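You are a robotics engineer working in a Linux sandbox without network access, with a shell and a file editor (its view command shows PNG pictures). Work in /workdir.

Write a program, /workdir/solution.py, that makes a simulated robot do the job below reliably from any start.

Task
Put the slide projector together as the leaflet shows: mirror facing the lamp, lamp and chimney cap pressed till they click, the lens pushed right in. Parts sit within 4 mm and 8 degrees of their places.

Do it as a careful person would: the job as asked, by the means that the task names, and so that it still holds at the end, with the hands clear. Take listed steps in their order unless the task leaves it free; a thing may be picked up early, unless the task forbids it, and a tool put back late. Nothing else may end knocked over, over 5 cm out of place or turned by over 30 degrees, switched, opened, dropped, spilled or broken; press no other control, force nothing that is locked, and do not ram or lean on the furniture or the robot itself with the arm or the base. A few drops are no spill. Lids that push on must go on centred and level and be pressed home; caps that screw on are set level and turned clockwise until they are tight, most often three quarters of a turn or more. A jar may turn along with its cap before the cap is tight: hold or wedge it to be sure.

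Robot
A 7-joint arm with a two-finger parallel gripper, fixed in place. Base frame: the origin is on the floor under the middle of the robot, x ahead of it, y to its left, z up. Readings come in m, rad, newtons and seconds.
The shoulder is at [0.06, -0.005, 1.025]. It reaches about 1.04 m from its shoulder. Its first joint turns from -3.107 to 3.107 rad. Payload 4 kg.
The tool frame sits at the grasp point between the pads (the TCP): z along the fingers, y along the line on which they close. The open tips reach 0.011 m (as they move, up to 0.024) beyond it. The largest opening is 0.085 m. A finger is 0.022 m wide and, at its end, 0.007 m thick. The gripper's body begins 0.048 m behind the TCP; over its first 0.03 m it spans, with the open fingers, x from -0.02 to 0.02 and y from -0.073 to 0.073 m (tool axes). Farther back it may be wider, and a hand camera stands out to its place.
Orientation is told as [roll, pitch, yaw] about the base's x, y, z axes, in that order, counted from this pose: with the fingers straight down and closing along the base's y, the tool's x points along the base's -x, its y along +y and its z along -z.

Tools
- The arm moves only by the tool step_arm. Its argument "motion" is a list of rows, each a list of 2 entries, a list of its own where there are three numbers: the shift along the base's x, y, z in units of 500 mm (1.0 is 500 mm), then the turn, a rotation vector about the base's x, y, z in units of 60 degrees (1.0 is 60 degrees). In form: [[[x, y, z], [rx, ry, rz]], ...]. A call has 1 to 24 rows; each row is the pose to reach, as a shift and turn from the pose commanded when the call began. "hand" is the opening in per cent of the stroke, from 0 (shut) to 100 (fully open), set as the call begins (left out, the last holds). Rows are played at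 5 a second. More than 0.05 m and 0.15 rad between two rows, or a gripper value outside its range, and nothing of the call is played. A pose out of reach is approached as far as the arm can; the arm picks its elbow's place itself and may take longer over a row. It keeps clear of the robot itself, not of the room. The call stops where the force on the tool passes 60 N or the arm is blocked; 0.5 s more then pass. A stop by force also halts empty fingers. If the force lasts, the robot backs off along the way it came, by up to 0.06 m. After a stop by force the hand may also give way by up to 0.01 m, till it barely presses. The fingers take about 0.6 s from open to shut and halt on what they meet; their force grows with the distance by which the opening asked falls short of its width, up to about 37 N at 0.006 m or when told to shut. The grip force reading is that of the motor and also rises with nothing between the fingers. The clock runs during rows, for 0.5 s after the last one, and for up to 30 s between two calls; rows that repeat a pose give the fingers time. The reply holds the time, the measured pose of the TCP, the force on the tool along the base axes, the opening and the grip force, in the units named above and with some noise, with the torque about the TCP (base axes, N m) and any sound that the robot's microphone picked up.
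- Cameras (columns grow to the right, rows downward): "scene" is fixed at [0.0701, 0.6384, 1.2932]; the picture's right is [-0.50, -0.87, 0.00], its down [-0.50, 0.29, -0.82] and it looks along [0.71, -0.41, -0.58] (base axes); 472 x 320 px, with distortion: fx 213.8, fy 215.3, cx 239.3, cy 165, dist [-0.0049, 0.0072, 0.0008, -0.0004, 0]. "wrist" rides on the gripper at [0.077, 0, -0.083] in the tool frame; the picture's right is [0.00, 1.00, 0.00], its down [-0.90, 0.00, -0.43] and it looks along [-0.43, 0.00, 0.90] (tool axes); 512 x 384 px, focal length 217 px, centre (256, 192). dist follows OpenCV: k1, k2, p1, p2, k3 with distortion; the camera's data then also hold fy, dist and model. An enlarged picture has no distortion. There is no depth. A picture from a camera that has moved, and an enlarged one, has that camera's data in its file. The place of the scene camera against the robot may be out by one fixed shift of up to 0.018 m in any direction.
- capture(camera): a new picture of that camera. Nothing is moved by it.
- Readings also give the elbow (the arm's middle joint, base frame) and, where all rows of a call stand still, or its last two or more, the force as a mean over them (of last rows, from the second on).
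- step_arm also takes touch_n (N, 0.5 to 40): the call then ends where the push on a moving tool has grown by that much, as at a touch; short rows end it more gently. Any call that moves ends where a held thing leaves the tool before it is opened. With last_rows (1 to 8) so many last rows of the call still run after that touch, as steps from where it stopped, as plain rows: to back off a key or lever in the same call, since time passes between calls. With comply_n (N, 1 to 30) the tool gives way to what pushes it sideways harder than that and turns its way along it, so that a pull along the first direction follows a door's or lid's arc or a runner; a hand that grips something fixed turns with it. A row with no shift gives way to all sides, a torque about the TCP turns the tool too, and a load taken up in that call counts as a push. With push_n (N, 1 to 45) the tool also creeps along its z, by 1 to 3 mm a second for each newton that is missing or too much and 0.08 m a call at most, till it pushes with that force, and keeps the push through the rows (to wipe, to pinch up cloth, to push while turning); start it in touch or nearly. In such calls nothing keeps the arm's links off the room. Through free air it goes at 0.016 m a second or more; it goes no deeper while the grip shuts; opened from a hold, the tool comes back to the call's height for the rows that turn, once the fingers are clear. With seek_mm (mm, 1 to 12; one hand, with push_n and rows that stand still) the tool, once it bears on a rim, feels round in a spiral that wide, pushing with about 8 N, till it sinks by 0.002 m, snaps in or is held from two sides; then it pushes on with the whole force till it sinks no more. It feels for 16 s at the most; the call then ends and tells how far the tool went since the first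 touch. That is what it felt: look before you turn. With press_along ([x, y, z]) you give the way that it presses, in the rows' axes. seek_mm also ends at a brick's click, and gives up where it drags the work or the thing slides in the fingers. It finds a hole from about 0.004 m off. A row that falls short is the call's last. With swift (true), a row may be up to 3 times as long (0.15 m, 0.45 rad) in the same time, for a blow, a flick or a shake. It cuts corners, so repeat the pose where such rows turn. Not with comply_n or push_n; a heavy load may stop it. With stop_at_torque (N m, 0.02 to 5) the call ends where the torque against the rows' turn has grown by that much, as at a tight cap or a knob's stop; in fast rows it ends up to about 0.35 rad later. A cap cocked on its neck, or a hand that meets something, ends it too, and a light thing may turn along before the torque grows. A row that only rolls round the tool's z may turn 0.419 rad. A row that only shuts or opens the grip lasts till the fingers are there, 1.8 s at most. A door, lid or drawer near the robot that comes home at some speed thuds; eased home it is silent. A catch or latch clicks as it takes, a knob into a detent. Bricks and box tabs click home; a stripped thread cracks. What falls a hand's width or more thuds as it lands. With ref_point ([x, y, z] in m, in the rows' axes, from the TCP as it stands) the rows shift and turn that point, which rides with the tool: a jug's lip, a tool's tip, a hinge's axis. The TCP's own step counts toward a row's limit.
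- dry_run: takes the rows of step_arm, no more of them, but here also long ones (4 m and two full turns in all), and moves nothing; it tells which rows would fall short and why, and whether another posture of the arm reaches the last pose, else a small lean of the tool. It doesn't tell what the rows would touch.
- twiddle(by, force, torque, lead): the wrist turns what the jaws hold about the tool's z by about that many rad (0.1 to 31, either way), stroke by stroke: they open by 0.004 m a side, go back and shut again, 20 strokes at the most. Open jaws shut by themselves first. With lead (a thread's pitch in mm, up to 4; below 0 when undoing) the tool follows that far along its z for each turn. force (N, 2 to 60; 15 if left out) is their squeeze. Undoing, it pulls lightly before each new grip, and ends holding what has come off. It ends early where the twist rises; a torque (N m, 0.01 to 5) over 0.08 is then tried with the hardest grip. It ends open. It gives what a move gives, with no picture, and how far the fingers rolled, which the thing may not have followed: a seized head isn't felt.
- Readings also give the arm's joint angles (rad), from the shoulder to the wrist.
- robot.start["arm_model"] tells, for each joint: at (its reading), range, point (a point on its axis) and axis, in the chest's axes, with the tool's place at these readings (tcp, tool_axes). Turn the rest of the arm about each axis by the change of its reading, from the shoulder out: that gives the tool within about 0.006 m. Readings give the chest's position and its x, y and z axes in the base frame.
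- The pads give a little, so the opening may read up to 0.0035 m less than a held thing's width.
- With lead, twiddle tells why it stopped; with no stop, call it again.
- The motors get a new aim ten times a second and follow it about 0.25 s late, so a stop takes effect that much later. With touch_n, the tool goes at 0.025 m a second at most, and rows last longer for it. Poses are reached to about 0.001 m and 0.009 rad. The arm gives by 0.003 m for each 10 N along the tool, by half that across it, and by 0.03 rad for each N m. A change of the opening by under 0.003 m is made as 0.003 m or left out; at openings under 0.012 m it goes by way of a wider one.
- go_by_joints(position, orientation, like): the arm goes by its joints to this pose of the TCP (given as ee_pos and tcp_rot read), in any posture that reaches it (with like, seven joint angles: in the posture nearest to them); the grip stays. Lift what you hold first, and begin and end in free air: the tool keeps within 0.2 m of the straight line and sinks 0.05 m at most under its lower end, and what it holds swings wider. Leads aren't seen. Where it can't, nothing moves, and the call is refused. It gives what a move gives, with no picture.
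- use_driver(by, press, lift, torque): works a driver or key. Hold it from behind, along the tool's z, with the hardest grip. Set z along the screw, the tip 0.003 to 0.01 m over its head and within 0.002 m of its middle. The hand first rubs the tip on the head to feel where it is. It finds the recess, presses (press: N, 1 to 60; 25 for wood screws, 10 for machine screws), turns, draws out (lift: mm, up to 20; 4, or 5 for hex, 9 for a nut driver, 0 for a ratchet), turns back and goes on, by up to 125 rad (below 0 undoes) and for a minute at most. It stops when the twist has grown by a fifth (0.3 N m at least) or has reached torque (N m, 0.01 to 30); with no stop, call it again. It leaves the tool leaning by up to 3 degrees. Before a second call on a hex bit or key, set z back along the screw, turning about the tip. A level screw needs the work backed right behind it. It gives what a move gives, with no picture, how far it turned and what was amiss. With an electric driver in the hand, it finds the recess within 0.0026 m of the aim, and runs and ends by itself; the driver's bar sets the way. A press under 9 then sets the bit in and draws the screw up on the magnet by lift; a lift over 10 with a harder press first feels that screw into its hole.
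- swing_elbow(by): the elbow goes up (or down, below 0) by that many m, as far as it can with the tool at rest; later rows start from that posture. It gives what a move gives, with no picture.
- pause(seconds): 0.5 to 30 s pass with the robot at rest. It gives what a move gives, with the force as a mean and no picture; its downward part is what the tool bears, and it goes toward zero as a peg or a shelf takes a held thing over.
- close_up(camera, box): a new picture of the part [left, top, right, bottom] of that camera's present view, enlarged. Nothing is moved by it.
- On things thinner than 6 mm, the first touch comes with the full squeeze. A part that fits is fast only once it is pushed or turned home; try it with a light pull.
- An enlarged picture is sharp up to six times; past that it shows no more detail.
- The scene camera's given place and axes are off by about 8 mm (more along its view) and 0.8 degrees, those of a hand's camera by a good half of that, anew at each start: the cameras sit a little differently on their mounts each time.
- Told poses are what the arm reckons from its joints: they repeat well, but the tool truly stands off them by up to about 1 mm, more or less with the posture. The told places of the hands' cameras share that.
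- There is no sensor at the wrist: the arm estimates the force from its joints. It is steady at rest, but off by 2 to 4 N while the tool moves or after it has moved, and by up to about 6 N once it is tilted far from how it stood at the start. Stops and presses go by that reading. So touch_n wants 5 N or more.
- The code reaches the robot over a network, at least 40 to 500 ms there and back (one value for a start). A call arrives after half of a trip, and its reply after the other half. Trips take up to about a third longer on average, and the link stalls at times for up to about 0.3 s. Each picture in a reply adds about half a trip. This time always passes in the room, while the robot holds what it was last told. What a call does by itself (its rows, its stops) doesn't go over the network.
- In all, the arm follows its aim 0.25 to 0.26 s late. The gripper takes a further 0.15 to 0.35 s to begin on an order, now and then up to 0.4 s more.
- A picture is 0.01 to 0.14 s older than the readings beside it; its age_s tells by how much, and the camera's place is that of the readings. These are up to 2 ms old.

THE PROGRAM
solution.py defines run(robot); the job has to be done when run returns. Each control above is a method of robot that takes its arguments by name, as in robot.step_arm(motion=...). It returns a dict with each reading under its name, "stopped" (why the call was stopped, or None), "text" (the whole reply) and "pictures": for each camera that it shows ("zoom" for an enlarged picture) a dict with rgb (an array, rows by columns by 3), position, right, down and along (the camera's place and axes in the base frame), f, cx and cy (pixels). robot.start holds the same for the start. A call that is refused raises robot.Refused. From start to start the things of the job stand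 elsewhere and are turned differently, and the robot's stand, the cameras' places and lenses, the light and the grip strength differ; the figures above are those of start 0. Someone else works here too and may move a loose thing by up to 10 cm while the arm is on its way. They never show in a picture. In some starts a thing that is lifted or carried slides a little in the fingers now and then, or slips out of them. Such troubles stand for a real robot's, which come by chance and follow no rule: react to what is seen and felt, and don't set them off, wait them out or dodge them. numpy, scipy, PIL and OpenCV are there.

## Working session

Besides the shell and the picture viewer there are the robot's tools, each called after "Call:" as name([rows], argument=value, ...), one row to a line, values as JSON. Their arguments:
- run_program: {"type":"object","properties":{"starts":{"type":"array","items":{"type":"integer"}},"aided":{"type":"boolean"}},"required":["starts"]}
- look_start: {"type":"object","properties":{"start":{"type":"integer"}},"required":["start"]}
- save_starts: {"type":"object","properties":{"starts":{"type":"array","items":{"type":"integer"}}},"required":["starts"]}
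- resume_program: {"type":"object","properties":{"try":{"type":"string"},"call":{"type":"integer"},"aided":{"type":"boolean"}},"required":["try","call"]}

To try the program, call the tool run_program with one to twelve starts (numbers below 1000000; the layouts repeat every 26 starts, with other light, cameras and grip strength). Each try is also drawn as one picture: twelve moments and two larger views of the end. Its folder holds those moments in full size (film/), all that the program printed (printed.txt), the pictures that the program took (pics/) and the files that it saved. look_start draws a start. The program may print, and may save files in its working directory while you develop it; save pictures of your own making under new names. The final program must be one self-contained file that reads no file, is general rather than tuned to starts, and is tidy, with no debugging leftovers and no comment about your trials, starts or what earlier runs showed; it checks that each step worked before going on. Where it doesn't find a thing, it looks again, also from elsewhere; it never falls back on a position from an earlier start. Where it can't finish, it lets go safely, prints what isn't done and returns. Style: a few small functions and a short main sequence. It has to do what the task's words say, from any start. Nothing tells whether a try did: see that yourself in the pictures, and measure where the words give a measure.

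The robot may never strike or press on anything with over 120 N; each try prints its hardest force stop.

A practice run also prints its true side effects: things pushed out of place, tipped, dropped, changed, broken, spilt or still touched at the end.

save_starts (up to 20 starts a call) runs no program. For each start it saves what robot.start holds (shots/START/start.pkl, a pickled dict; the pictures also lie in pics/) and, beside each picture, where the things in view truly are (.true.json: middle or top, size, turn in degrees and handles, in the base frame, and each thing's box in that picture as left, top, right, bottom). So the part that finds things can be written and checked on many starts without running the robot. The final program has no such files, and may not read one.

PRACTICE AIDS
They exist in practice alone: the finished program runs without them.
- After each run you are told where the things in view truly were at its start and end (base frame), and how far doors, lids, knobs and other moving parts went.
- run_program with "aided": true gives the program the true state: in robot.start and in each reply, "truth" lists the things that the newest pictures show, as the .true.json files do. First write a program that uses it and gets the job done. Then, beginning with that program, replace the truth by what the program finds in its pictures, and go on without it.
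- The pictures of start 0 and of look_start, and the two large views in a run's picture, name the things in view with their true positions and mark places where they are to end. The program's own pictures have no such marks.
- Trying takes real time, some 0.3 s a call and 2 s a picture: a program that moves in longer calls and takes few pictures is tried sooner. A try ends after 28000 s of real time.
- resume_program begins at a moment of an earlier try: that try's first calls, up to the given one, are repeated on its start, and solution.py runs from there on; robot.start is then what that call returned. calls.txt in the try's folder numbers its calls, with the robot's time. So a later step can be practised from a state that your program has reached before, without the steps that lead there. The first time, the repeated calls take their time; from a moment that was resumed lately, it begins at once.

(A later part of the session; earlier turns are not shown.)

```bash
cd /workdir; cat src/h_steps.py
```

```text
# ---------------------------------------------------------------- doing the work

ATTEMPTS, ROUNDS = 8, 3
STAGES = 5, 7, 8, 11  # after how many parts the work is looked over
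NEAR_BOX, PAD_BOX = [96, 84, 416, 324], [128, 192, 384, 384]
LOOKOUTS = [(520, -270, 1230, 20), (640, -180, 1250, 32), (640, 180, 1250, 32), (520, 270, 1230, 20)]


class Builder:
    """Looks at the table and handles the parts."""

    def __init__(self, robot):
        self.robot, self.arm, self.scene = robot, Arm(robot), Scene()
        self.camera = Camera(robot.start["pictures"]["wrist"], self.arm.pose)
        self.sample, self.taken_at, self.whim, self.pulls = None, None, 0, 0

    @property
    def held(self):
        return next((part for part in self.scene.parts if part.holder is self.arm), None)

    @property
    def load(self):
        """The bodies that move with the tool, in its frame."""
        held = [(self.held.shape, self.held.place)] if self.held else []
        return [(hand(round(self.arm.width)), np.eye(4))] + held

    def picture(self, box=None):
        if box:
            return self.robot.close_up(camera="wrist", box=box)["pictures"]["zoom"]
        return self.robot.capture(camera="wrist")["pictures"]["wrist"]

    def view(self, picture, held=()):
        """A picture with the gripper and these held bodies blanked out."""
        view = View(self.camera, picture)
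        return view.without(solids_of(carried([(gripper(round(self.arm.width)), np.eye(4)), *held], view.tool)))

    def look(self, box=NEAR_BOX):
        view = self.view(self.picture(box))
        self.arm.pose = view.tool
        return view

    def travel(self, goal):
        """Goes to a pose by a clear way, the last stretch gently."""
        *vias, goal = route(self.arm.aim, goal, self.load, self.scene.standing())
        if norm((goal - (vias or [self.arm.aim])[-1])[:3, 3]) > 120:
            vias.append(glide((vias or [self.arm.aim])[-1], goal, 10)[-8])
        if vias:
            self.arm.move(*vias)
        self.arm.move(goal, touch_n=14)

    def viewpoint(self, T, thing):
        """The first pose at or round T from which the thing shows well, or else the best."""
        scene, sights = self.scene, []
        view = self.sample.without(solids_of([(gripper(round(self.arm.width)), self.sample.tool)]))
        shifts = [0 * X] + [gap * side for gap in (50, 100, 160) for side in circle(8)]
        for yaw, shift in product((0, 50, -50, 100, -100), shifts):
            tool = nudge(T, np.r_[shift, yaw * DEG * Z])
            if not sights or (slack(tool) > 0.1 and clearance(carried(self.load, tool), scene.standing()) > 15):
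                others = carried(self.load[1:], tool) + scene.standing(thing)
                sights.append((visibility(view.seen_from(tool), scene.group(thing), thing.pose, others), tool))
                if sights[-1][0] > 0.15 * thing.shape.size:
                    break
        return max(sights, key=lambda sight: sight[0])[1]

    def fly(self, T):
        self.arm.move(*route(self.arm.aim, T, self.load, self.scene.standing()))

    def hover(self, T, thing):
        """Goes high over a pose, or to where the thing shows better, and looks round."""
        over = above(T, self.load, self.scene.standing())
        self.fly(self.viewpoint(over, thing.carriers[-2]) if thing else over)
        self.arm.raise_elbow()
        view = self.look(None)
        self.scene.watch(view)
        if thing:
            self.scene.track(view, thing)
        return view

    def survey(self):
        """Looks over the whole table from above; gives the views."""
        if not self.held:
            self.arm.grip(FULL_OPENING)
        pictures = []
        for *place, lean in LOOKOUTS:
            place = place + self.whim * RANDOM.uniform(-40, 40, 3)
            tool = facing(place, lean, 180) @ pose(-self.camera.told[:3, 3])
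            if not pictures:
                self.arm.swing_to(tool)
            self.arm.move(tool)
            pictures.append(self.picture())
        self.camera.balance(pictures)
        self.sample = View(self.camera, pictures[0])
        return [self.view(picture, self.load[1:]) for picture in pictures]

    def look_round(self, point, box=None):
        """Views of what is round a point, from three sides."""
        views, depth = [], max(apply(T, shape.corners)[:, 2].max() for shape, T in self.load)
        for yaw in (100, 180, 260):
            tools = [facing(point, lean, yaw) @ pose(-(130 + depth) * Z) for lean in (10, 20, 30, 40, 50)]
            tool = next((tool for tool in tools if slack(tool) > 0.15), None)
            if tool is not None:
                self.fly(above(tool, self.load, self.scene.standing()))
                views.append(self.view(self.picture(box), self.load[1:]))
        return views

    def take_stock(self, views):
        """Finds whatever has moved or is missing, looking closely where a part was last seen."""
        scene = self.scene
        scene.check(views)
        for thing in sorted(scene.things, key=lambda thing: -thing.shape.size):
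            if not thing.holder:
                close = self.look_round((*thing.middle[:2], TABLE + 50)) if thing.fallen else []
                needed = thing is scene.base or any(thing in part.carriers for part in scene.parts)
                if not scene.find(views + close, thing) and needed:
                    raise Trouble(f"the {thing.name} is not in sight")

    def get_bearings(self):
        """Finds the camera's true place on the hand, and everything on the table."""
        scene, views = self.scene, self.survey()
        pad_view = View(self.camera, self.picture(PAD_BOX))
        find_pads(pad_view)
        scene.map_table(views)
        scene.find(views, scene.leaflet)
        if not scene.find(views, scene.base):
            raise Trouble("the base is not in sight")
        close = self.look_round(apply(scene.base.pose, DECK * Z), NEAR_BOX)
        scene.base.settle(calibrate(pad_view, views + close, scene.base.pose))
        for view in close:
            scene.track(view, scene.base)
        self.take_stock(views)

    def best_move(self, part, start, seats, firm):
        """The easiest move of the part into one of the seats, from where it is or from another seat."""
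        options = holds(part.grips, firm)
        if start is self.held:
            start, options = None, [Hold(inv(part.place), self.arm.width, 0)]
        return choose(part.shape, options, start, seats, self.scene.standing(part), self.whim)

    def stopovers(self, part):
        """Seats in which the part can be put down to be taken anew: in its packing, then on the table."""
        scene = self.scene
        yield part.packing.turns((0, 180)) if part.packing and part.packing.holder.holder else []
        rests = [rest for rest in (resting(part.shape, turn) for turn in ANY_SIDE) if steady(part.shape, rest)]
        rests = sorted(rests, key=lambda rest: -rest[2, :3] @ part.pose[2, :3])[:1 if part.settled else 2]
        yield [Seat(scene.table, pose(spot) @ turned(Z, yaw) @ rest)
               for spot in scene.free_spots(part) for yaw in ROUND[::2] for rest in rests]

    def plan(self, part, firm):
        """The part's next move: home, or to a stopover from which it can get home, or at least to lie flat."""
        homes = part.home.release.turns(part.twins)
        direct = self.best_move(part, part, homes, firm)
        if direct:
            return direct
        for seats in self.stopovers(part):
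            moves = [move for seat in seats if (move := self.best_move(part, part, [seat], firm))]
            useful = [move._replace(cost=move.cost + 2 * onward.cost) for move in moves
                      if (onward := self.best_move(part, move.seat, homes, firm))]
            if useful:
                return min(useful, key=lambda move: move.cost)
        return None if firm or part.settled else min(moves, key=lambda move: move.cost, default=None)

    def grasp(self, thing, hold):
        """Closes the fingers on a thing with this hold."""
        arm, scene, up = self.arm, self.scene, approach(thing.pose @ hold.tool)

        def tool(gap):
            return pose(gap * up) @ thing.pose @ hold.tool

        self.hover(tool(30), thing)
        arm.grip(opening(tool(0), hold.width, scene.standing()) or openings(hold.width)[-1])
        self.travel(tool(30))
        scene.track(self.look(), thing)
        arm.move(tool(22), tool(0), touch_n=10)
        arm.grip(0)

    def let_go(self, *but):
        """Opens the fingers as far as there is room, and draws them off."""
        arm = self.arm
        arm.grip(opening(arm.pose, arm.width, self.scene.standing(*but)) or openings(arm.width)[-1])
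        arm.move(pose(40 * approach(arm.pose)) @ arm.aim, stride=12)

    def pick(self, part, hold):
        """Takes the part with this hold and lifts it clear."""
        arm, scene = self.arm, self.scene
        self.grasp(part, hold)
        if abs(arm.width - hold.width) > 1.5 + 0.08 * hold.width:
            self.let_go(part)
            raise part.astray("is not between the fingers")
        out, part.holder, part.place, self.taken_at = part.out, arm, inv(hold.tool), arm.aim
        gap = way_out(part.shape, part.pose, hold, out, scene.standing()) or 45
        arm.move(pose(gap * out) @ arm.aim, stride=8)

    def put_back(self):
        """Lowers whatever the fingers hold to where they took it, and lets go."""
        arm, part = self.arm, self.held
        self.travel(raised(self.taken_at, 70))
        arm.reach(self.taken_at, touch_n=6)
        part.lose()
        self.let_go()

    def check_hold(self, views, expected):
        """Sees how far the part has slipped in the fingers, by views that have different things behind it."""
        views, down = [view.seen_from(np.eye(4)) for view in views], -self.taken_at[2, :3]
        shape, lever, sag = self.held.shape, expected[:3, 3], pose(turn=np.arctan2(down[0], down[2]) * Y)
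        slid = fit(views, shape, expected, spread((0.7, 0.3, 2.5), (0.5, 0.7, 0.5), sag, lever), widths=(1, 3))
        swung = fit(views, shape, expected, spread((4, 0.3, 4), (0.5, 8, 0.5), sag, lever), widths=(1, 2))
        seen = swung if swung.agreement > slid.agreement + 0.2 else slid
        if views[1:] and seen.agreement < 0.24:
            self.put_back()
            raise Trouble("the part has turned in the fingers")
        self.held.place = seen.pose

    def put(self, part, seat):
        """Carries the held part to a seat, pushes it in and lets go."""
        arm, scene = self.arm, self.scene

        def tool(gap):
            return pose(gap * seat.out) @ seat.pose @ inv(part.place)

        holder = seat.holder if seat.depth else None
        gap = way_out(part.shape, seat.pose, Hold(inv(part.place), arm.width, 0), seat.out, scene.standing())
        if not gap:
            raise Trouble(f"the {part.name} has shifted in the fingers")
        gripped, views = part.place, [self.hover(tool(gap), holder)]
        self.check_hold(views, gripped)
        self.travel(tool(gap))
        views.append(self.look())
        self.check_hold(views, gripped)
        if holder:
            scene.track(views[-1], holder)
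        arm.move(tool(seat.depth + 4), touch_n=8)
        self.insert(part, seat)
        part.settle(part.pose if seat.depth else seat.pose, seat.holder)
        part.level = part.shape is not LENS or seat.depth > 0
        self.let_go(part)

    def insert(self, part, seat):
        """Pushes the held part into the seat, feeling for the way in if it lands on the rim."""
        arm, out = self.arm, seat.out

        def gap():
            return (part.pose - seat.pose)[:3, 3] @ out

        def advance(force):
            arm.reach(pose(-(gap() + 2) * out) @ arm.aim, touch_n=force)

        def home():
            return arm.clicks > clicks or gap() < (-9 if part.clicks else 0.3)

        clicks, halfway = arm.clicks, max(seat.depth / 2, 3)
        advance(7)
        if not seat.depth:
            return
        if gap() > halfway:
            arm.push(-out, 10, rows=2, seek_mm=4)
        if gap() < halfway and not part.crown:
            advance(part.force)
        elif gap() < halfway:
            lever = norm(np.cross(apply(part.pose, part.crown) - arm.pose[:3, 3], out))
            arm.press(-out, 10 if lever > 45 else min(part.force, 30), home)
        part.clicked = part.clicks and arm.clicks > clicks
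        if not (part.clicked or -9 < gap() < halfway):
            arm.move(pose((seat.depth + 15 - gap()) * out) @ arm.aim, stride=8)
            raise Trouble(f"the {part.name} does not go in")

    def hold_on(self, thing, grip):
        """The easiest hold with this grip on a thing that stays where it is."""
        options = holds((grip,))
        costs = strain(thing.pose @ [hold.tool for hold in options]) + [hold.cost for hold in options]
        for i in np.argsort(costs)[:np.isfinite(costs).sum()]:
            if opening(thing.pose @ options[i].tool, grip.width, self.scene.standing()):
                return options[i]
        raise Trouble(f"the fingers cannot get at the {thing.name}")

    def press(self, part):
        """Presses a part home with the shut fingertips."""
        arm, scene = self.arm, self.scene
        hold = self.hold_on(part, Grip(tuple(part.crown + 3 * Z), 0, 0, ROUND))
        arm.grip(0)
        self.travel(raised(part.pose @ hold.tool, 20))
        scene.track(self.look(), part.holder)
        arm.move(raised(part.pose @ hold.tool, 8))
        arm.reach(raised(arm.aim, -35), touch_n=6)
        clicks, home = arm.clicks, apply(part.home.pose, part.crown)[2]

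        def proud():
            return apply(arm.pose, gripper(0).corners)[:, 2].min() - home

        arm.press(-Z, part.force, lambda: arm.clicks > clicks if part.clicks else proud() < 1)
        part.clicked |= arm.clicks > clicks
        part.settle(raised(part.pose, proud() - part.misfit[1]))
        arm.move(raised(arm.aim, 40), stride=12)
        if not part.entered:
            raise part.astray("is not under the fingers")
        self.inspect(part)

    def far_off(self, part, pulls):
        """Whether the part's home is near the end of the reach, and the base may be drawn in once more."""
        return not self.held and self.pulls < pulls and norm((part.home.pose[:3, 3] - SHOULDER)[:2]) > 680

    def draw_base_nearer(self):
        """Slides the base a little towards the robot by its standard."""
        arm, base = self.arm, self.scene.base
        self.pulls += 1
        self.grasp(base, self.hold_on(base, Grip((108, 0, 76), 51.2, 8, ACROSS)))
        place = inv(arm.pose) @ base.pose
        arm.move(pose(-26 * turned(Z, azimuth(base.pose[:3, 3]))[:3, 0]) @ arm.aim, stride=4)
        base.settle(pose((arm.pose @ place - base.pose)[:3, 3] * (1, 1, 0)) @ base.pose)
        self.let_go(base)
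        self.hover(arm.aim, base)

    def inspect(self, part):
        """Sees how a part sits in its home."""
        view, home = self.look(), part.nearest_home.pose
        self.scene.track(view, part.holder)
        guesses = [home, pose(part.misfit[1] * part.out) @ home, part.pose]
        self.scene.follow([view], part, guesses, spread((0.7, 0.7, 1.5), 1.5, home), 0.1)

    def advance(self, part):
        """Takes a part a step nearer to its home."""
        move = self.plan(part, True) or (not self.far_off(part, 2) and self.plan(part, False))
        if not move and self.far_off(part, 5 if self.whim else 2):
            return self.draw_base_nearer()
        if not move and self.held:
            self.put_back()
        if not move:
            raise part.astray("cannot be brought home from where it is")
        if not self.held:
            self.pick(part, move.hold)
        self.put(part, move.seat)
        if move.seat.holder is part.home.holder:
            self.inspect(part)
            if not part.entered:
                raise part.astray("sits askew")

    def install(self, part):
        """Brings one part home."""
        while not part.entered:
            self.advance(part)
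        if not part.seated:
            (self.press if part.crown else self.advance)(part)
        if not part.seated:
            raise Trouble(f"the {part.name} is not right home")
        part.place = part.nearest_home.place

    def rise(self):
        """Takes the hand up and out of the work."""
        arm, obstacles = self.arm, self.scene.standing()
        try:
            over = above(arm.aim, self.load, obstacles, 40) if obstacles else arm.aim
        except Trouble:
            over = raised(arm.aim, 100)
        arm.reach(over)
        place = SHOULDER + 450 * turned(Z, azimuth(arm.aim[:3, 3]))[:3, 0] + 50 * Z
        arm.move(pose(place, lean_and_yaw(arm.aim)[1] * Z) @ DOWN)

    def recover(self, attempt):
        """Looks afresh at what the hand holds and where everything is; now and then it tries a new grip."""
        if self.held:
            self.arm.grip(0)
            if self.arm.width < 1.5:
                self.held.lose()
            elif attempt % 3 == 0:
                self.put_back()
        self.rise()
        if self.scene.top is not None:
            self.take_stock(self.survey())

    def persist(self, step, *args):
        """Does a step, and after a trouble looks round and tries it again in another way."""
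        for attempt in range(ATTEMPTS):
            self.whim = min(0.3 * max(attempt - 1, 0), 1)
            try:
                if attempt:
                    self.recover(attempt)
                return step(*args)
            except (Trouble, ValueError, self.robot.Refused) as trouble:
                print(f"Trouble: {trouble}")
        raise Trouble("it failed too often")

    def look_over(self):
        """Checks from three sides that what has been put in is still there, and right home."""
        scene, views = self.scene, self.look_round(apply(self.scene.base.pose, DECK * Z))
        self.take_stock(views)
        for part in scene.parts:
            if part.holder is part.home.holder:
                home = part.nearest_home.pose
                scene.follow(views, part, [home], spread((0.5, 0.5, 1.2), 0.8, home), 0)

    def assemble(self, parts):
        """Puts in those of the parts that are not home, till a look over the work finds that all are."""
        for _ in range(ROUNDS):
            for part in parts:
                if not part.seated:
                    self.persist(self.install, part)
            self.persist(self.look_over)
            if all(part.seated for part in parts):
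                break

    def stand_clear(self):
        """Empties the hand, if need be, and takes it away from the work."""
        for step in [self.put_back] * bool(self.held) + [self.rise]:
            with suppress(Trouble, self.robot.Refused):
                step()


def run(robot):
    builder = Builder(robot)
    parts = builder.scene.parts
    with suppress(Trouble):
        builder.persist(builder.get_bearings)
        for count in STAGES:
            builder.assemble(parts[:count])
    builder.stand_clear()
    left = ", ".join(part.name for part in parts if not part.seated)
    print(f"Not in place: {left}." if left else "The projector is put together.")
```

```bash
cd /workdir; python3 cm.py 033 | cut -c1-1800; for s in runs/033_start*; do echo $s; tail -4 $s/printed.txt | cut -c1-200; done
```

```text
## start52 lamp: lamp.20(0,0°) lamp.23(2,0°) lamp.22(0,0°) lamp.22(0,0°) lamp.25(1,0°) lamp.25(1,0°) 123*[2.5,-15.4,0.8] rear cond: !!a pose was out of reach!! !!a pose was out of reach!! !!a pose was out of reach!! heat filt: S123 heat.66(4,0°) heat.66(4,1°) hood: S12 chim cap: 123* slid carr: 1 firs slid: firs.26(1,0°) seco slid:<slid[0.2,0.4,-1.9]err[0.0,-0.5,2.6]> lens: S !!the lens does not go in!! lens:<slid[0.9,-0.0,3.5]err[-3.6,-0.1,-1.0]> lens.28(0,0°) lens.49(8,9°) S[1.6,1.7,1.0] END 1057s
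## start53 lamp: lamp.17(0,0°) lamp.17(0,0°) 12*[1.1,-1.6,0.5] heat filt: heat.62(6,0°)<slid[-0.7,0.1,5.9]err[0.1,-0.2,0.4]> heat.58(6,0°)<slid[-0.4,0.1,6.7]err[-0.3,-0.1,-0.1]> 1 hood: PLAN>  hood.19(4,2°)<slid[1.0,0.5,6.6]err[2.0,-0.7,-3.7]> hood.16(7,0°) !!the part has turned in the fingers!! hood: 1 chim cap: 12* slid carr: 1 firs slid: !!row 5: the held thing left the tool!! firs slid: firs.46(4,0°)<slid[-0.5,-0.4,5.7]err[1.9,-0.2,-2.0]> firs.40(4,0°)<slid[-0.8,-0.7,5.9]err[2.2,0.2,-2.4]> S !!the first slide does not go in!!*thud !!row 8: the held thing left the tool!! f:firsslid+.18 firs slid: PLAN- |draw_ firs.29(0,1°) firs.28(0,0°) firs.28(0,0°) firs.29(0,1°) firs.28(0,1°) firs.26(0,0°) firs.26(0,0°) firs.28(0,1°) PLAN- PLAN- !!the first slide cannot be brought home from w!! firs slid: PLAN- PLAN- !!the first slide cannot be brought home from w!! firs slid: PLAN- PLAN- !!the first slide cannot be brought home from w!! !!it failed too often!! END 1233s
## start55 lamp: lamp.15(1,0°) lamp.15(1,0°) 12*[1.5,-1.7,0.9] heat filt: 1 chim cap: 123* slid carr: 1 seco slid:  seco.24(0,1°) !!the second slide sits askew!! seco slid:[3.4,8.8,4.0] lens:  END 890s
## start57 lamp: lamp.17(0,0°) lamp.17(0,0°) 123*[1.1,-1.8,0.1] heat filt: 1 f:hood-.00 hood: 12 chim cap: 12* firs slid: S lens:  END 908s
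## start59 lamp: PLAN> lamp.14(0,0°) lamp.15(0,0°)  lamp.24(0,0°) lamp.24(0,0°) S12*[0.2,-3.8,1.0] heat filt: S12 chim cap: 12* slid carr: 1 firs slid: S !!the first slide does not go in!! firs slid: !!row 2: touch!! firs slid: PLAN- PLAN- !!the first slide cannot be brought home from w!! firs slid: !!row 2: touch!! firs slid: !!row 2: touch!! !!it failed too often!! END 1178s
## start60 lamp: lamp.25(2,0°) lamp.25(2,0°) lamp.23(1,0°) lamp.23(1,0°) lamp.20(0,0°) lamp.20(0,0°) 12* fron cond: 123 !!the front condenser does not go in!! fron cond: fron.60(5,2°)<slid[-3.0,-1.0,-5.0]err[-0.7,0.7,1.0]> fron.51(5,1°)<slid[-2.8,-1.2,-5.4]err[1.0,1.0,0.0]> S12 heat filt: 1 heat.66(5,1°) heat.65(5,1°) |press hood: 1[1.5,1.8,0.8] chim cap: 12* seco slid: [1.1,2.1,1.7] lens: S END 944s
## start62 lamp: lamp.22(1,0°) lamp.22(0,0°) lamp.22(0,0°) lamp.23(1,0°)<slid[-2.5,0.5,2.0]err[3.5,-0.4,-1.5]> 123*[0.8,-5.3,1.6] fron cond: 1 heat filt: S12[2.8,1.5,3.5] hood: 12 chim cap: S12* chim.73(6,1°) slid carr: 1 firs slid: S !!the first slide does not go in!! firs slid:<slid[-2.4,0.2,3.5]err[0.9,-0.2,-0.2]> firs.58(4,2°)<slid[-2.6,0.8,3.8]err[0.8,-0.8,0.3]> lens: S END 1046s
## start63 lamp: PLAN> lamp.23(1,0°) lamp.16(1,0°) lamp.19(2,0°)  lamp.23(2,2°) lamp.23(2,1°) lamp.21(0,0°) lamp.21(0,0°) lamp.19(0,0°) lamp.19(0,0°) 12*[0.7,-3.1,0.3] mirr: mirr.86(5,1°)<slid[-0.4,0.9,4.6]err[-0.3,-0.7,0.4]> mirr.76(5,1°)<slid[-0.2,0.6,4.4]err[-0.5,-0.3,0.9]> fron cond: fron.66(4,0°) fron.64(4,0°) heat filt: 12 f:hood-.00 hood:<slid[-2.7,0.9,3.1]err[0.2,-0.4,0.6]> chim cap: 123* lens: [0.4,1.7,0.7] END 876s
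## start68 lamp: lamp.23(0,0°) lamp.23(0,0°) lamp.19(0,0°) lamp.19(0,0°) 12* heat filt: 1 hood: 12[0.8,2.0,1.1] chim cap: 123* slid carr:  f:slidbloc-.11 lens:  END 889s
## start69 lamp: lamp.21(0,0°) lamp.21(0,0°) 123*[0.5,-3.0,0.3] heat filt: S12 f:hood-.00 hood: 1 chim cap: 12* slid carr: 1 firs slid: !!row 5: the held thing left the tool!! firs slid: firs.50(5,1°)<slid[0.6,0.2,6.1]err[1.3,0.1,-0.8]> firs.56(5,1°)<slid[0.2,1.1,6.6]err[1.7,-0.8,-1.3]> lens: [1.0,1.9,1.3] END 917s
## start72 lamp: PLAN> lamp.14(0,0°) lamp.14(0,0°)  12*[1.5,-1.7,2.7] mirr: 123 !!the mirror does not go in!! mirr: mirr.75(10,0°)<slid[1.0,0.5,-10.7]err[-1.1,-0.6,0.6]> mirr.68(10,0°)<slid[0.8,-0.1,-10.8]err[-0.7,0.1,0.4]> 12 heat filt: S12 heat.59(2,4°)[1.3,1.8,4.1] hood: 12 chim cap: 12* slid carr: 1 seco slid:  seco.56(5,1°) lens:  END 1048s
## start74 lamp: PLAN> lamp.24(2,1°) lamp.25(2,1°) lamp.20(1,0°) lamp.20(1,0°) lamp.18(0,0°) lamp.18(0,0°)<slid[-3.1,0.0,0.9]err[0.9,0.2,0.2]>  lamp.23(0,0°) lamp.23(0,0°) lamp.22(0,0°) lamp.23(0,0°) 12* heat filt: S12 hood: PLAN> chim cap: * slid carr: PLAN- |draw_ 1 lens: PLAN- |draw_  END 1077s
runs/033_start52
runs/033_start53
runs/033_start55
runs/033_start57
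runs/033_start59
runs/033_start60
runs/033_start62
runs/033_start63
runs/033_start68
runs/033_start69
runs/033_start72
runs/033_start74
```

```bash
cd /workdir; cat src/f_scene.py src/g_plan.py; cat dbg.py
```

```text
# ---------------------------------------------------------------- knowing where things are

CELL = 7.0
GRID = np.stack(np.meshgrid(np.arange(200, 1300, CELL), np.arange(-900, 900, CELL), TABLE, indexing="ij"), -1)[:, :, 0]
ON_TABLE, LOOSE = spread((4, 4, 0.1), (0.05, 0.05, 4)), spread(4, 8)


def resting(shape, turn):
    """The shape's pose when it lies turned like this on the floor, its middle over the origin."""
    middle, lowest = apply(turn, shape.middle), apply(turn, shape.corners)[:, 2].min(initial=0)
    return pose((-middle[0], -middle[1], -lowest)) @ turn


def levelled(shape, T):
    """The nearest pose in which the shape rests on the table."""
    up = max([*T[:3, :3].T, *-T[:3, :3].T], key=lambda axis: axis[2])
    return pose((*apply(T, shape.middle)[:2], TABLE)) @ resting(shape, pose(turn=np.cross(up, Z)) @ pose(turn=T[:3, :3]))


def steady(shape, rest):
    """Whether the shape is unlikely to topple from this pose on the floor."""
    size = np.ptp(apply(rest, shape.corners), axis=0)
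    return size[2] < 1.15 * size[:2].min()


def distance(points, bodies):
    """How far the points are from the nearest of the bodies."""
    return np.min([np.full(len(points), np.inf), *[shape.distance(apply(inv(T), points)) for shape, T in bodies]], 0)


def nearness(thing, points):
    """How likely a thing is to turn up at these points, from 1 down."""
    return np.interp(norm((points - thing.middle)[..., :2], axis=-1), (130, 600), (1, 0.4)) if thing.lost else 1


def in_sight(views, shape, T):
    """Whether most of the shape would show in one of the views."""
    return max(view.clear[view.pixels(apply(T, shape.cloud))].mean() for view in views) > 0.7


class Scene:
    """Everything on the table, as last seen."""

    def __init__(self):
        self.fixtures, self.parts = kit()
        self.base, self.leaflet = self.fixtures[:2]
        self.table = SimpleNamespace(pose=np.eye(4))
        self.top, self.groups = None, {}
        for part in self.parts:
            if part.packing:
                part.holder, part.place = part.packing.holder, part.packing.place

    @property
    def things(self):
        return self.fixtures + self.parts

    def standing(self, *but):
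        """The bodies that stand on the table or in each other, but for these and what they hold."""
        return [thing.body for thing in self.things
                if thing.carriers[-1] is self.table and not any(other in thing.carriers[:-1] for other in but)]

    def group(self, thing):
        """The thing's shape together with all that it holds."""
        def within(rider):
            return np.eye(4) if rider is thing else within(rider.holder) @ rider.place

        bodies = [(rider.shape, within(rider)) for rider in self.things if thing in rider.carriers[:-1]]
        key = tuple((shape, T.tobytes()) for shape, T in bodies)
        if key not in self.groups:
            self.groups[key] = joined(bodies) if bodies[1:] else thing.shape
        return self.groups[key]

    def map_table(self, views):
        """Notes which points of GRID lie on the table."""
        bare = cv2.erode(np.uint8(likeness(views, BARE, GRID) > 0.6), np.ones((3, 3), np.uint8))
        outlines = cv2.findContours(bare, cv2.RETR_EXTERNAL, cv2.CHAIN_APPROX_SIMPLE)[0]
        if not outlines:
            raise Trouble("the table is not in sight")
        self.top = cv2.fillConvexPoly(0 * bare, cv2.convexHull(max(outlines, key=cv2.contourArea)), 1)

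    def free_spots(self, part):
        """Two points of the table, near at hand, with room round them for the part."""
        room = norm((part.shape.high - part.shape.low)[:2]) / 2
        inland = cv2.distanceTransform(np.pad(self.top, 1), cv2.DIST_L2, 3)[1:-1, 1:-1] * CELL
        spots = GRID[inland > room + 25]
        gaps = distance(spots + 10 * Z, self.standing(part))
        worth = np.minimum(gaps - room, 70) - 0.3 * abs(norm((spots - SHOULDER)[:, :2], axis=1) - 500)
        spots = spots[np.argsort(-worth)]
        return spots[0], spots[np.argmax(norm(spots - spots[0], axis=1) > 120)]

    def backdrop(self, view, thing):
        """The view for seeking a thing among the things that are known, on the table alone if it is a part."""
        lost = [part.body for part in self.parts if part.lost and part.shape.size < thing.shape.size]
        solids = solids_of(self.standing(thing) + lost)
        if self.leaflet.holder and thing is not self.leaflet:
            solids.append(placed(self.leaflet.pose, LEAFLET_ROOM))
        view = view.against(solids, {solid.colour for solid in self.group(thing).solids})
        if thing.home:
            cells = np.float32((view.ground() - GRID[0, 0]) / CELL)
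            view.clear &= cv2.remap(self.top, cells[..., 1], cells[..., 0], cv2.INTER_NEAREST)
        return view

    def on_table(self, views, thing, turns):
        """Poses of a thing, turned in these ways, wherever the table is free and not seen to be bare."""
        shape, guesses = thing.shape, []
        every = 1 + int(shape.size // 150)
        spots = GRID[::every, ::every][self.top[::every, ::every] > 0]
        for rest in (resting(shape, turn) for turn in turns):
            middles = spots + apply(rest, shape.middle)
            bare = np.min([likeness(views, BARE, middles + 12 * side) for side in (0, X, Y)], 0)
            free = (bare < 0.5) & (distance(middles, self.standing(thing)) > 0) & (nearness(thing, middles) > 0.45)
            shifts = np.zeros((free.sum(), 4, 4))
            shifts[:, :3, 3] = spots[free]
            guesses += [turned(Z, yaw) @ rest + shifts for yaw in ROUND]
        return np.concatenate(guesses)

    def tumbled(self, views, part):
        """Poses of a part in any attitude, wherever its colour shows near the place at which it was lost."""
        skin, count = probes(part.shape)[0], 30000
        colour = np.bincount(skin[:, 12].astype(int)).argmax()
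        points = RANDOM.uniform((-140, -140, TABLE), (140, 140, TABLE + 130), (100000, 3)) + part.middle * (1, 1, 0)
        points = points[np.argsort(-likeness(views, colour, points, 1))[:600]]
        points = points[np.argsort(distance(points, self.standing(part)) < 0, kind="stable")[:150]]
        poses = np.repeat(np.eye(4)[None], count, 0)
        poses[:, :3, :3] = Rotation.random(count, RANDOM).as_matrix()
        marks = RANDOM.choice(skin[skin[:, 12] == colour, :3], count)
        poses[:, :3, 3] = RANDOM.choice(points, count) - np.einsum("nij,nj->ni", poses[:, :3, :3], marks)
        return poses

    def sightings(self, views, thing):
        """Fits of a thing wherever it may be, each with its holder and whether it lies level there."""
        shape, others = self.group(thing), self.standing(thing)
        if thing.holder:
            yield fit(views, shape, thing.pose, ON_TABLE if thing.level else LOOSE, others), self.table, thing.level
            return
        turns = ANY_SIDE if thing.fallen else LYING if thing.shape is LAMP else UPRIGHT
        yield from ((seen, self.table, True)
                    for seen in search(views, shape, self.on_table(views, thing, turns), ON_TABLE, others))
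        if thing.fallen:
            for seat in thing.packing, thing.home:
                if seat and seat.holder.carriers[-1] and (seat is thing.packing or seat.holder.in_place):
                    yield fit(views, shape, seat.pose, spread(0.7, 0.7), others), seat.holder, True
            yield fit(views, shape, thing.pose, LOOSE, others), self.table, False
            for seen in search(views, shape, self.tumbled(views, thing), LOOSE, others):
                for T in seen.pose, *flipped(shape, seen.pose):
                    yield fit(views, shape, T, LOOSE / 4, others, 1), self.table, False

    def borne(self, thing, T):
        """How likely a thing is to rest at this pose, neither in the air nor in the table, from 1 down."""
        sunk = TABLE - apply(T, thing.shape.corners)[:, 2].min()
        return np.interp(max(sunk, clearance([(thing.shape, T)], self.standing(thing))), (4, 12), (1, 0.3))

    def find(self, views, thing):
        """Seeks a thing where it was or, if it is lost, anywhere; tells whether it was found."""
        views, shape = [self.backdrop(view, thing) for view in views], self.group(thing)

        def worth(seen, holder, level):
            odds = 1.3 if holder is not self.table else 1 if level else 0.85 * self.borne(thing, seen.pose)
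            return merit(views, shape, seen) * odds * nearness(thing, apply(seen.pose, shape.middle))

        best = max(self.sightings(views, thing), key=lambda sighting: worth(*sighting), default=None)
        if not best or worth(*best) < 0.13:
            return False
        (T, *_), holder, thing.level = best
        if not thing.level and norm(shape.corners - apply(inv(T) @ levelled(shape, T), shape.corners), axis=1).max() < 3.5:
            T, thing.level = levelled(shape, T), True
        thing.settle(T, holder)
        if thing.home and thing.home.holder.carriers[-1] and thing.at_home:
            thing.settle(T, thing.home.holder)
        return True

    def check(self, views):
        """Gives up the places of the things that the views no longer show there."""
        for thing in self.things:
            if thing.holder is self.table:
                gone = not self.find(views, thing) and in_sight(views, *thing.body)
            else:
                gone = thing.carriers[-1] is self.table and self.missing(views, thing)
            if gone:
                thing.lose()

    def missing(self, views, part):
        """Whether a part should show plainly in its holder, and does not."""
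        views = [view for view in views if self.visibility(view, part) > 15]
        fits = (fit([view], part.shape, part.pose, spread(1, 0.7), self.others(part), 1) for view in views)
        return max((seen.agreement for seen in fits), default=1) < 0.22

    def others(self, thing):
        """The bodies that may hide the thing and what it holds."""
        return [other.body for other in self.things if other.carriers[-1] and thing not in other.carriers[:-1]]

    def visibility(self, view, thing):
        return visibility(view, self.group(thing), thing.pose, self.others(thing))

    def follow(self, views, thing, guesses, freedom, least):
        """Corrects the place of a thing from close views, if they show enough of it."""
        views = [view for view in views if self.visibility(view, thing) > 5]
        if views:
            fits = [fit(views, self.group(thing), T, freedom, self.others(thing), 3, (1, 3, 6)) for T in guesses]
            seen = max(fits, key=lambda one: one.agreement + 0.05 * (one is fits[0]))
            if seen.agreement < least:
                raise thing.astray("is not where it was")
            thing.settle(seen.pose)
            if thing.holder is self.table and seen is not fits[0]:
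                raise Trouble(f"the {thing.name} lies the other way round")

    def track(self, view, thing):
        """Corrects the place of a thing, and of what it stands in."""
        root = thing.carriers[-2]
        guesses = [root.pose] + (flipped(root.shape, root.pose) if root.pose[2, 2] < 0.9 else [])
        freedom = spread((1.2, 1.2, 0.02), (0.02, 0.02, 160 / root.shape.size)) if root.level else LOOSE / 4
        self.follow([view], root, guesses, freedom, 0.2)
        if thing is not root:
            self.follow([view], thing, [thing.pose], spread((0.4, 0.4, 0.1), 0.5), 0.1)

    def watch(self, view):
        """Makes sure that the things in plain sight still stand where they did."""
        for thing in self.things:
            if thing.holder is self.table and thing is not self.leaflet and self.visibility(view, thing) > 20:
                self.track(view, thing)


# ---------------------------------------------------------------- planning grips and ways

# A way to hold a part: the tool's pose in the part's frame, and the width between the pads.
Hold = namedtuple("Hold", "tool width cost")
Move = namedtuple("Move", "hold seat cost")


def raised(T, height):
    return pose(height * Z) @ T


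def clearance(bodies, obstacles):
    """The least distance from the bodies to the obstacles and the table, as far as it matters."""
    gaps = [apply(A, shape.corners)[:, 2].min() - TABLE for shape, A in bodies]
    for (shape, A), (other, B) in product(bodies, obstacles):
        points = apply(inv(B) @ A, shape.cloud)
        near = np.all((points > other.low - 40) & (points < other.high + 40), 1)
        if near.any():
            gap = min(other.distance(points[near]).min(), shape.distance(apply(inv(A) @ B, other.cloud)).min())
            gaps.append(gap - 12 * (other is LEAFLET))
    return min(gaps)


@lru_cache(maxsize=None)
def holds(grips, firm=True):
    """Every way to use these grips: turned, tilted, less deep or, unless firm, with a corner of the pads."""
    found = []
    for point, width, bite, yaws, cost in grips:
        bites = [(0, share * bite) for share in (1, 0.7, 0.5, 0.3)] + [(side * 9, 2) for side in (-1, 1) if not firm]
        for yaw, tilt, (offset, depth) in product(yaws, range(-135, 136, 15), bites):
            tool = pose(point) @ turned(Z, yaw) @ DOWN @ turned(Y, tilt) @ pose((offset, 0, depth - tip_depth(width)))
            found.append(Hold(tool, width, cost + 0.05 * (bite - depth + abs(offset))))
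    return found


def strain(tools):
    """How awkward these tool poses are: leaning, the camera low, the arm near its limits."""
    room = np.minimum(slack(tools), slack(raised(tools, 45)))
    slope, lean = abs(tools[..., 2, 1]), np.arccos(np.clip(-tools[..., 2, 2], -1, 1))
    cost = lean ** 2 + 2 * slope ** 2 + np.maximum(-tools[..., 2, 0], 0) + 2 * np.maximum(0.4 - room, 0)
    return np.where((room > 0.05) & (slope < 0.6) & (lean < 1.5), cost, np.inf)


def approach(tool):
    """The way, as nearly up as can be, by which the open fingers leave what is between them."""
    return unit(Z - tool[:3, 1] * tool[2, 1])


def openings(width):
    """The openings to try round this width, the widest first. The jaws would overshoot a small one."""
    return [max(width + extra, 16) for extra in (14, 8, 4)]


def opening(tool, width, obstacles):
    """The widest opening with which the hand can come to this pose and leave it, or None."""
    if clearance([(hand(round(width)), tool)], []) > 0.8:
        for wide in openings(width):
            shape = hand(int(np.ceil(wide)))
            if all(clearance([(shape, pose(gap * approach(tool)) @ tool)], obstacles) > 1.4 for gap in (0, 20, 45)):
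                return wide
    return None


def way_out(shape, T, hold, out, obstacles):
    """How far a held part has to go from T in this direction to be in the clear, or None."""
    for gap in range(12, 130, 6):
        at = pose(gap * out) @ T
        if slack(at @ hold.tool) < 0.03 or clearance([(hand(round(hold.width)), at @ hold.tool)], obstacles) < 1.4:
            break
        if gap > 20 and clearance([(shape, at)], obstacles) > 7:
            return gap
    return None


def choose(shape, options, start, seats, obstacles, whim):
    """The easiest move, if any, by which one of the holds takes a part from its start to one of the seats.

    The start is None if the part is held already. The first seat is preferred. Whim adds
    chance to the choice, so that a step that failed is tried in another way.
    """
    def fits(hold, at):
        return (opening(at.pose @ hold.tool, hold.width, obstacles + [(shape, at.pose)])
                and way_out(shape, at.pose, hold, at.out, obstacles))

    tools, liftable = np.array([hold.tool for hold in options]), {}
    costs = strain(np.array([seat.pose for seat in seats]) @ tools[:, None]) + 0.8 * (np.arange(len(seats)) > 0)
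    costs += np.array([hold.cost + RANDOM.uniform(0, whim) for hold in options])[:, None]
    if start is not None:
        costs += strain(start.pose @ tools)[:, None]
    for i, j in zip(*np.unravel_index(np.argsort(costs, None)[:np.isfinite(costs).sum()], costs.shape)):
        if i not in liftable:
            liftable[i] = start is None or fits(options[i], start)
        if liftable[i] and fits(options[i], seats[j]):
            return Move(options[i], seats[j], costs[i, j])
    return None


def carried(load, T):
    return [(shape, T @ place) for shape, place in load]


def passable(poses, load, obstacles, margin):
    """Whether the arm can take the load through the poses, this far off things, or less just over the ends."""
    steps = path(poses, 12)
    limits = [clearance(carried(load, T), obstacles) - 1 + 0.3 * norm((steps - T)[:, :2, 3], axis=1)
              for T in (poses[0], poses[-1])]
    return (slack(steps).min() > min(0.02, slack(poses[0]) - 0.02)
            and all(clearance(carried(load, T), obstacles) > min(margin, *near) for T, *near in zip(steps, *limits)))


def above(T, load, obstacles, extra=0):
    """A pose over T, drawn in or leant as the reach demands, from which the load passes over everything."""
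    top = max(apply(B, shape.corners)[:, 2].max() for shape, B in obstacles if shape is not LEAFLET)
    (lean, yaw), outward = lean_and_yaw(T), turned(Z, azimuth(T[:3, 3]))[:3, 0]
    changes = product((0, 20, 50, 100, 200), (0, 5, 10, 20), (0, 0.2, 0.5, 1))
    for pull, tip, ease in sorted(changes, key=lambda sizes: np.dot(sizes, (1, 3, 100))):
        over = pose(T[:3, 3] - pull * outward, (1 - ease) * lean + tip * DEG * np.cross(outward, Z))
        over = over @ pose(turn=yaw * Z) @ DOWN
        lowest = min(apply(A, shape.corners)[:, 2].min() for shape, A in carried(load, over))
        over = raised(over, max(top + 20 + extra - lowest, 0))
        if (slack(over) > 0.1 and clearance(carried(load, over), obstacles) > 15
                and passable([T, over], load, obstacles, 8)):
            return over
    raise Trouble("there is no room over the work")


def route(start, goal, load, obstacles):
    """The poses by which the load gets from start to goal without touching anything."""
    def inside(T):
        place = SHOULDER + 450 * turned(Z, azimuth(T[:3, 3]))[:3, 0]
        return pose((*place[:2], T[2, 3] + 20), lean_and_yaw(T)[1] * Z) @ DOWN

    sideways = norm((goal - start)[:2, 3])
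    hemmed_in = sideways > 15 and min(clearance(carried(load, T), obstacles) for T in (start, goal)) < 8
    if not hemmed_in and passable([start, goal], load, obstacles, 8 if sideways < 90 else 25):
        return [goal]
    for extra in (0, 30, 70, 130):
        first, last = (above(T, load, obstacles, extra) for T in (start, goal))
        for vias in [first, last], [first, inside(first), inside(last), last]:
            if passable(vias, load, obstacles, 15):
                return [*vias, goal]
    raise Trouble("there is no clear way")


# ======== debug harness
import builtins, pickle, time, traceback, os
_log=open('log.txt','w'); _t0=time.time()
np.set_printoptions(precision=1,suppress=True,linewidth=200)
def log(*a): builtins.print(*a,file=_log,flush=True)
D=SimpleNamespace(truth=[],n=0,shots=[],b=None,view=None,calls=0)
TN={'base':'projector base','leaflet':'projector leaflet','hood':'lamp hood','lamp':'projector lamp','mirror':'lamp mirror','lens':'projection lens','rear condenser':'condenser lens','front condenser':'condenser lens','first slide':'mountain slide','second slide':'mountain slide'}
def terr(th):
    c=[t for t in D.truth if t['name']==TN.get(th.name,th.name)]
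    if not c or not th.carriers[-1]: return ''
    m=apply(th.pose,th.shape.middle); t=min(c,key=lambda t:norm(np.array(t['centre'])*1e3-m))
    yw=np.degrees(np.arctan2(th.pose[1,0],th.pose[0,0]))
    return f"err {m-np.array(t['centre'])*1e3} yaw {(yw-t['yaw']+180)%360-180:.1f} tilt {np.degrees(np.arccos(min(1,th.pose[2,2]))):.1f}/{t['tilt']}"
class Spy:
    def __init__(s,r): s._r=r; s.start=r.start; s.Refused=r.Refused
    def __getattr__(s,name):
        def call(**k):
            r=getattr(s._r,name)(**k); D.calls+=1
            if r.get('pictures'):
                D.truth=r.get('truth') or []; p=list(r['pictures'].values())[0]
                D.shots.append(dict(call=D.calls,pic=p,truth=D.truth,width=D.b.arm.width,tool=D.b.arm.pose))
                log(f'  #{D.calls} pic', *[l for l in r['text'].split('\n') if 'heard' in l])
            else:
                skip=('time_s','ee_pos','tcp_rot','contact_force','torque','grip_width','grasp_force','joint angles','elbow','chest position','chest axes','mean force')
                extra=[l for l in r['text'].split('\n') if l.split(':')[0] not in skip and not l.startswith('joints allow')]
                o={a:(np.round(b,1) if not isinstance(b,str) else b) for a,b in k.items() if a not in('motion','position','orientation','like','press_along')}
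                log(f"  #{D.calls} {r['time_s']}s {name if name!='step_arm' else len(k['motion'])}",*[f'{a}={b}' for a,b in o.items()],np.array(r['ee_pos'])*1e3,np.degrees(r['tcp_rot']).round(),'F',np.array(r['contact_force']),'w',round(r['grip_width']*1e3,1),'J',np.array(r['joint angles']),*extra)
            return r
        return call
def wrap(cls,name,after=None,before=None):
    f=getattr(cls,name)
    def g(self,*a,**k):
        if before: before(self,*a)
        t=time.process_time(); r=f(self,*a,**k)
        if after: after(self,r,time.process_time()-t,*a)
        return r
    setattr(cls,name,g)
_fit=fit; D.finds=[]; D.merits=[]
def fit(views,shape,T,freedom,others=(),tries=4,widths=(1,)):
    r=_fit(views,shape,T,freedom,others,tries,widths)
    if len(widths)>1 and (widths[1]==3 or r.agreement>D.last+0.2):
        D.last=r.agreement
        D.shots[-1].setdefault('fits',[]).append((getattr(D,'what',''),T,r[0],r.agreement,freedom))
        log(f'      fit {r.agreement:.2f}',change(T,r[0])*[1,1,1,57.3,57.3,57.3],r.count,D.what)
    return r
_merit=merit
def merit(views,shape,seen):
    r=_merit(views,shape,seen); D.merits.append((r,seen)); D.merit=r; return r
def _state():
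    if D.shots: D.shots[-1]['things']={t.name:(t.pose,getattr(t.holder,'name','arm' if t.holder is D.b.arm else 'table')) for t in D.b.scene.things if t.carriers[-1]}; D.shots[-1]['mount']=D.b.camera.mount
def _vb(self,views,th,*a): D.verbose=1; D.what=th.name; _state()
def _va(self,r,t,view,th,*a): D.verbose=0; log(f'    seen {th.name}',terr(th),f'{t:.1f}s'); _state()
wrap(Scene,'follow',_va,_vb)
def _true_in_hand(th):
    c=[t for t in D.truth if t['name']==TN.get(th.name,th.name)]
    if not c: return ''
    m=apply(th.pose,th.shape.middle); t=min(c,key=lambda t:norm(np.array(t['centre'])*1e3-m))
    return np.array(apply(inv(D.b.arm.pose),np.array(t['centre'])*1e3))
def _hb(self,views,exp): D.what=self.held.name; _state()
def _ha(self,r,t,views,exp):
    th=self.held; tr=_true_in_hand(th); _state()
    if len(tr): log(f'    hold {th.name} slid',tr-apply(exp,th.shape.middle),'err',apply(th.place,th.shape.middle)-tr,terr(th)[-24:])
wrap(Builder,'check_hold',_ha,_hb)
_vi=View.__init__
def _vinit(self,cam,pic): _vi(self,cam,pic); self.call=next((s['call'] for s in D.shots if s['pic'] is pic),None)
View.__init__=_vinit
def _fb(sc,views,th):
    D.merits=[]; D.merit=0; D.lost=not th.holder
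    D.finds.append(dict(name=th.name,call=D.calls,views=[(v.call,np.packbits(v.clear)) for v in views],top=sc.top,mount=D.b.camera.mount,rgb=D.b.camera.table_rgb,
        state={t.name:(getattr(t.holder,'name','arm' if t.holder is D.b.arm else 'table' if t.holder else None),t.place,t.level,None,t.clicked) for t in sc.things}))
def _fa(sc,r,t,views,th):
    if r:
        calls=[v.call for v in views]; D.truth=[x for s in D.shots if s['call'] in calls for x in s['truth']]
    log(f'    find {th.name} {int(D.lost)} {r} {D.merit:.2f}',getattr(th.holder,'name','level' if th.level else 'LOOSE') if r else '',terr(th) if r else '',f'{t:.1f}s')
wrap(Scene,'find',_fa,_fb)
wrap(Builder,'get_bearings',lambda s,r,t: log('   mount',change(s.camera.told,s.camera.mount)*[1,1,1,573,573,573],s.scene.base.pose[:3,3]))
wrap(Builder,'plan',lambda s,r,t,part,firm: log(f'   plan {part.name} {firm}',r and (r.hold.width,r.hold.cost,r.hold.tool[:3,2].round(2),getattr(r.seat.holder,'name','table'),round(r.cost,2)),f'{t:.1f}s'))
wrap(Builder,'install',lambda s,r,t,part: log(f'  INSTALLED {part.name}',D.mis,part.clicked),lambda s,part: log(f'== {part.name}  ({time.time()-_t0:.0f}s real)'))
for _n in ('look_over','pick','put','insert','press','survey','recover','pinch','draw_base_nearer','inspect'):
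    if hasattr(Builder,_n): wrap(Builder,_n,(lambda n: lambda s,r,t,*a: log(f'   /{n}',np.array(a[0].misfit) if a and n in('insert','press','pinch') else ''))(_n),(lambda n: lambda s,*a: log(f'   {n}'))(_n))
wrap(Builder,'inspect',lambda s,r,t,p: setattr(D,'mis',np.array(p.misfit)))
def print(*a):
    import sys
    if isinstance(sys.exc_info()[1],ValueError): log(traceback.format_exc())
    log('  PRINT',*a)
_init=Builder.__init__
def _i(self,robot): D.b=self; _init(self,robot)
Builder.__init__=_i
_ti=Trouble.__init__
def _tinit(self,*a): log('  !! TROUBLE',*a); _ti(self,*a)
Trouble.__init__=_tinit
_run=run
def run(robot):
    try: _run(Spy(robot))
    except Exception: log(traceback.format_exc()); builtins.print('CRASH',traceback.format_exc()[-60:])
    finally:
        log(f'end {time.time()-_t0:.0f}s real, cpu {time.process_time():.0f}')
        pickle.dump(dict(shots=D.shots,finds=D.finds,camera=D.b.camera and vars(D.b.camera)),open('shots.pkl','wb'))
```

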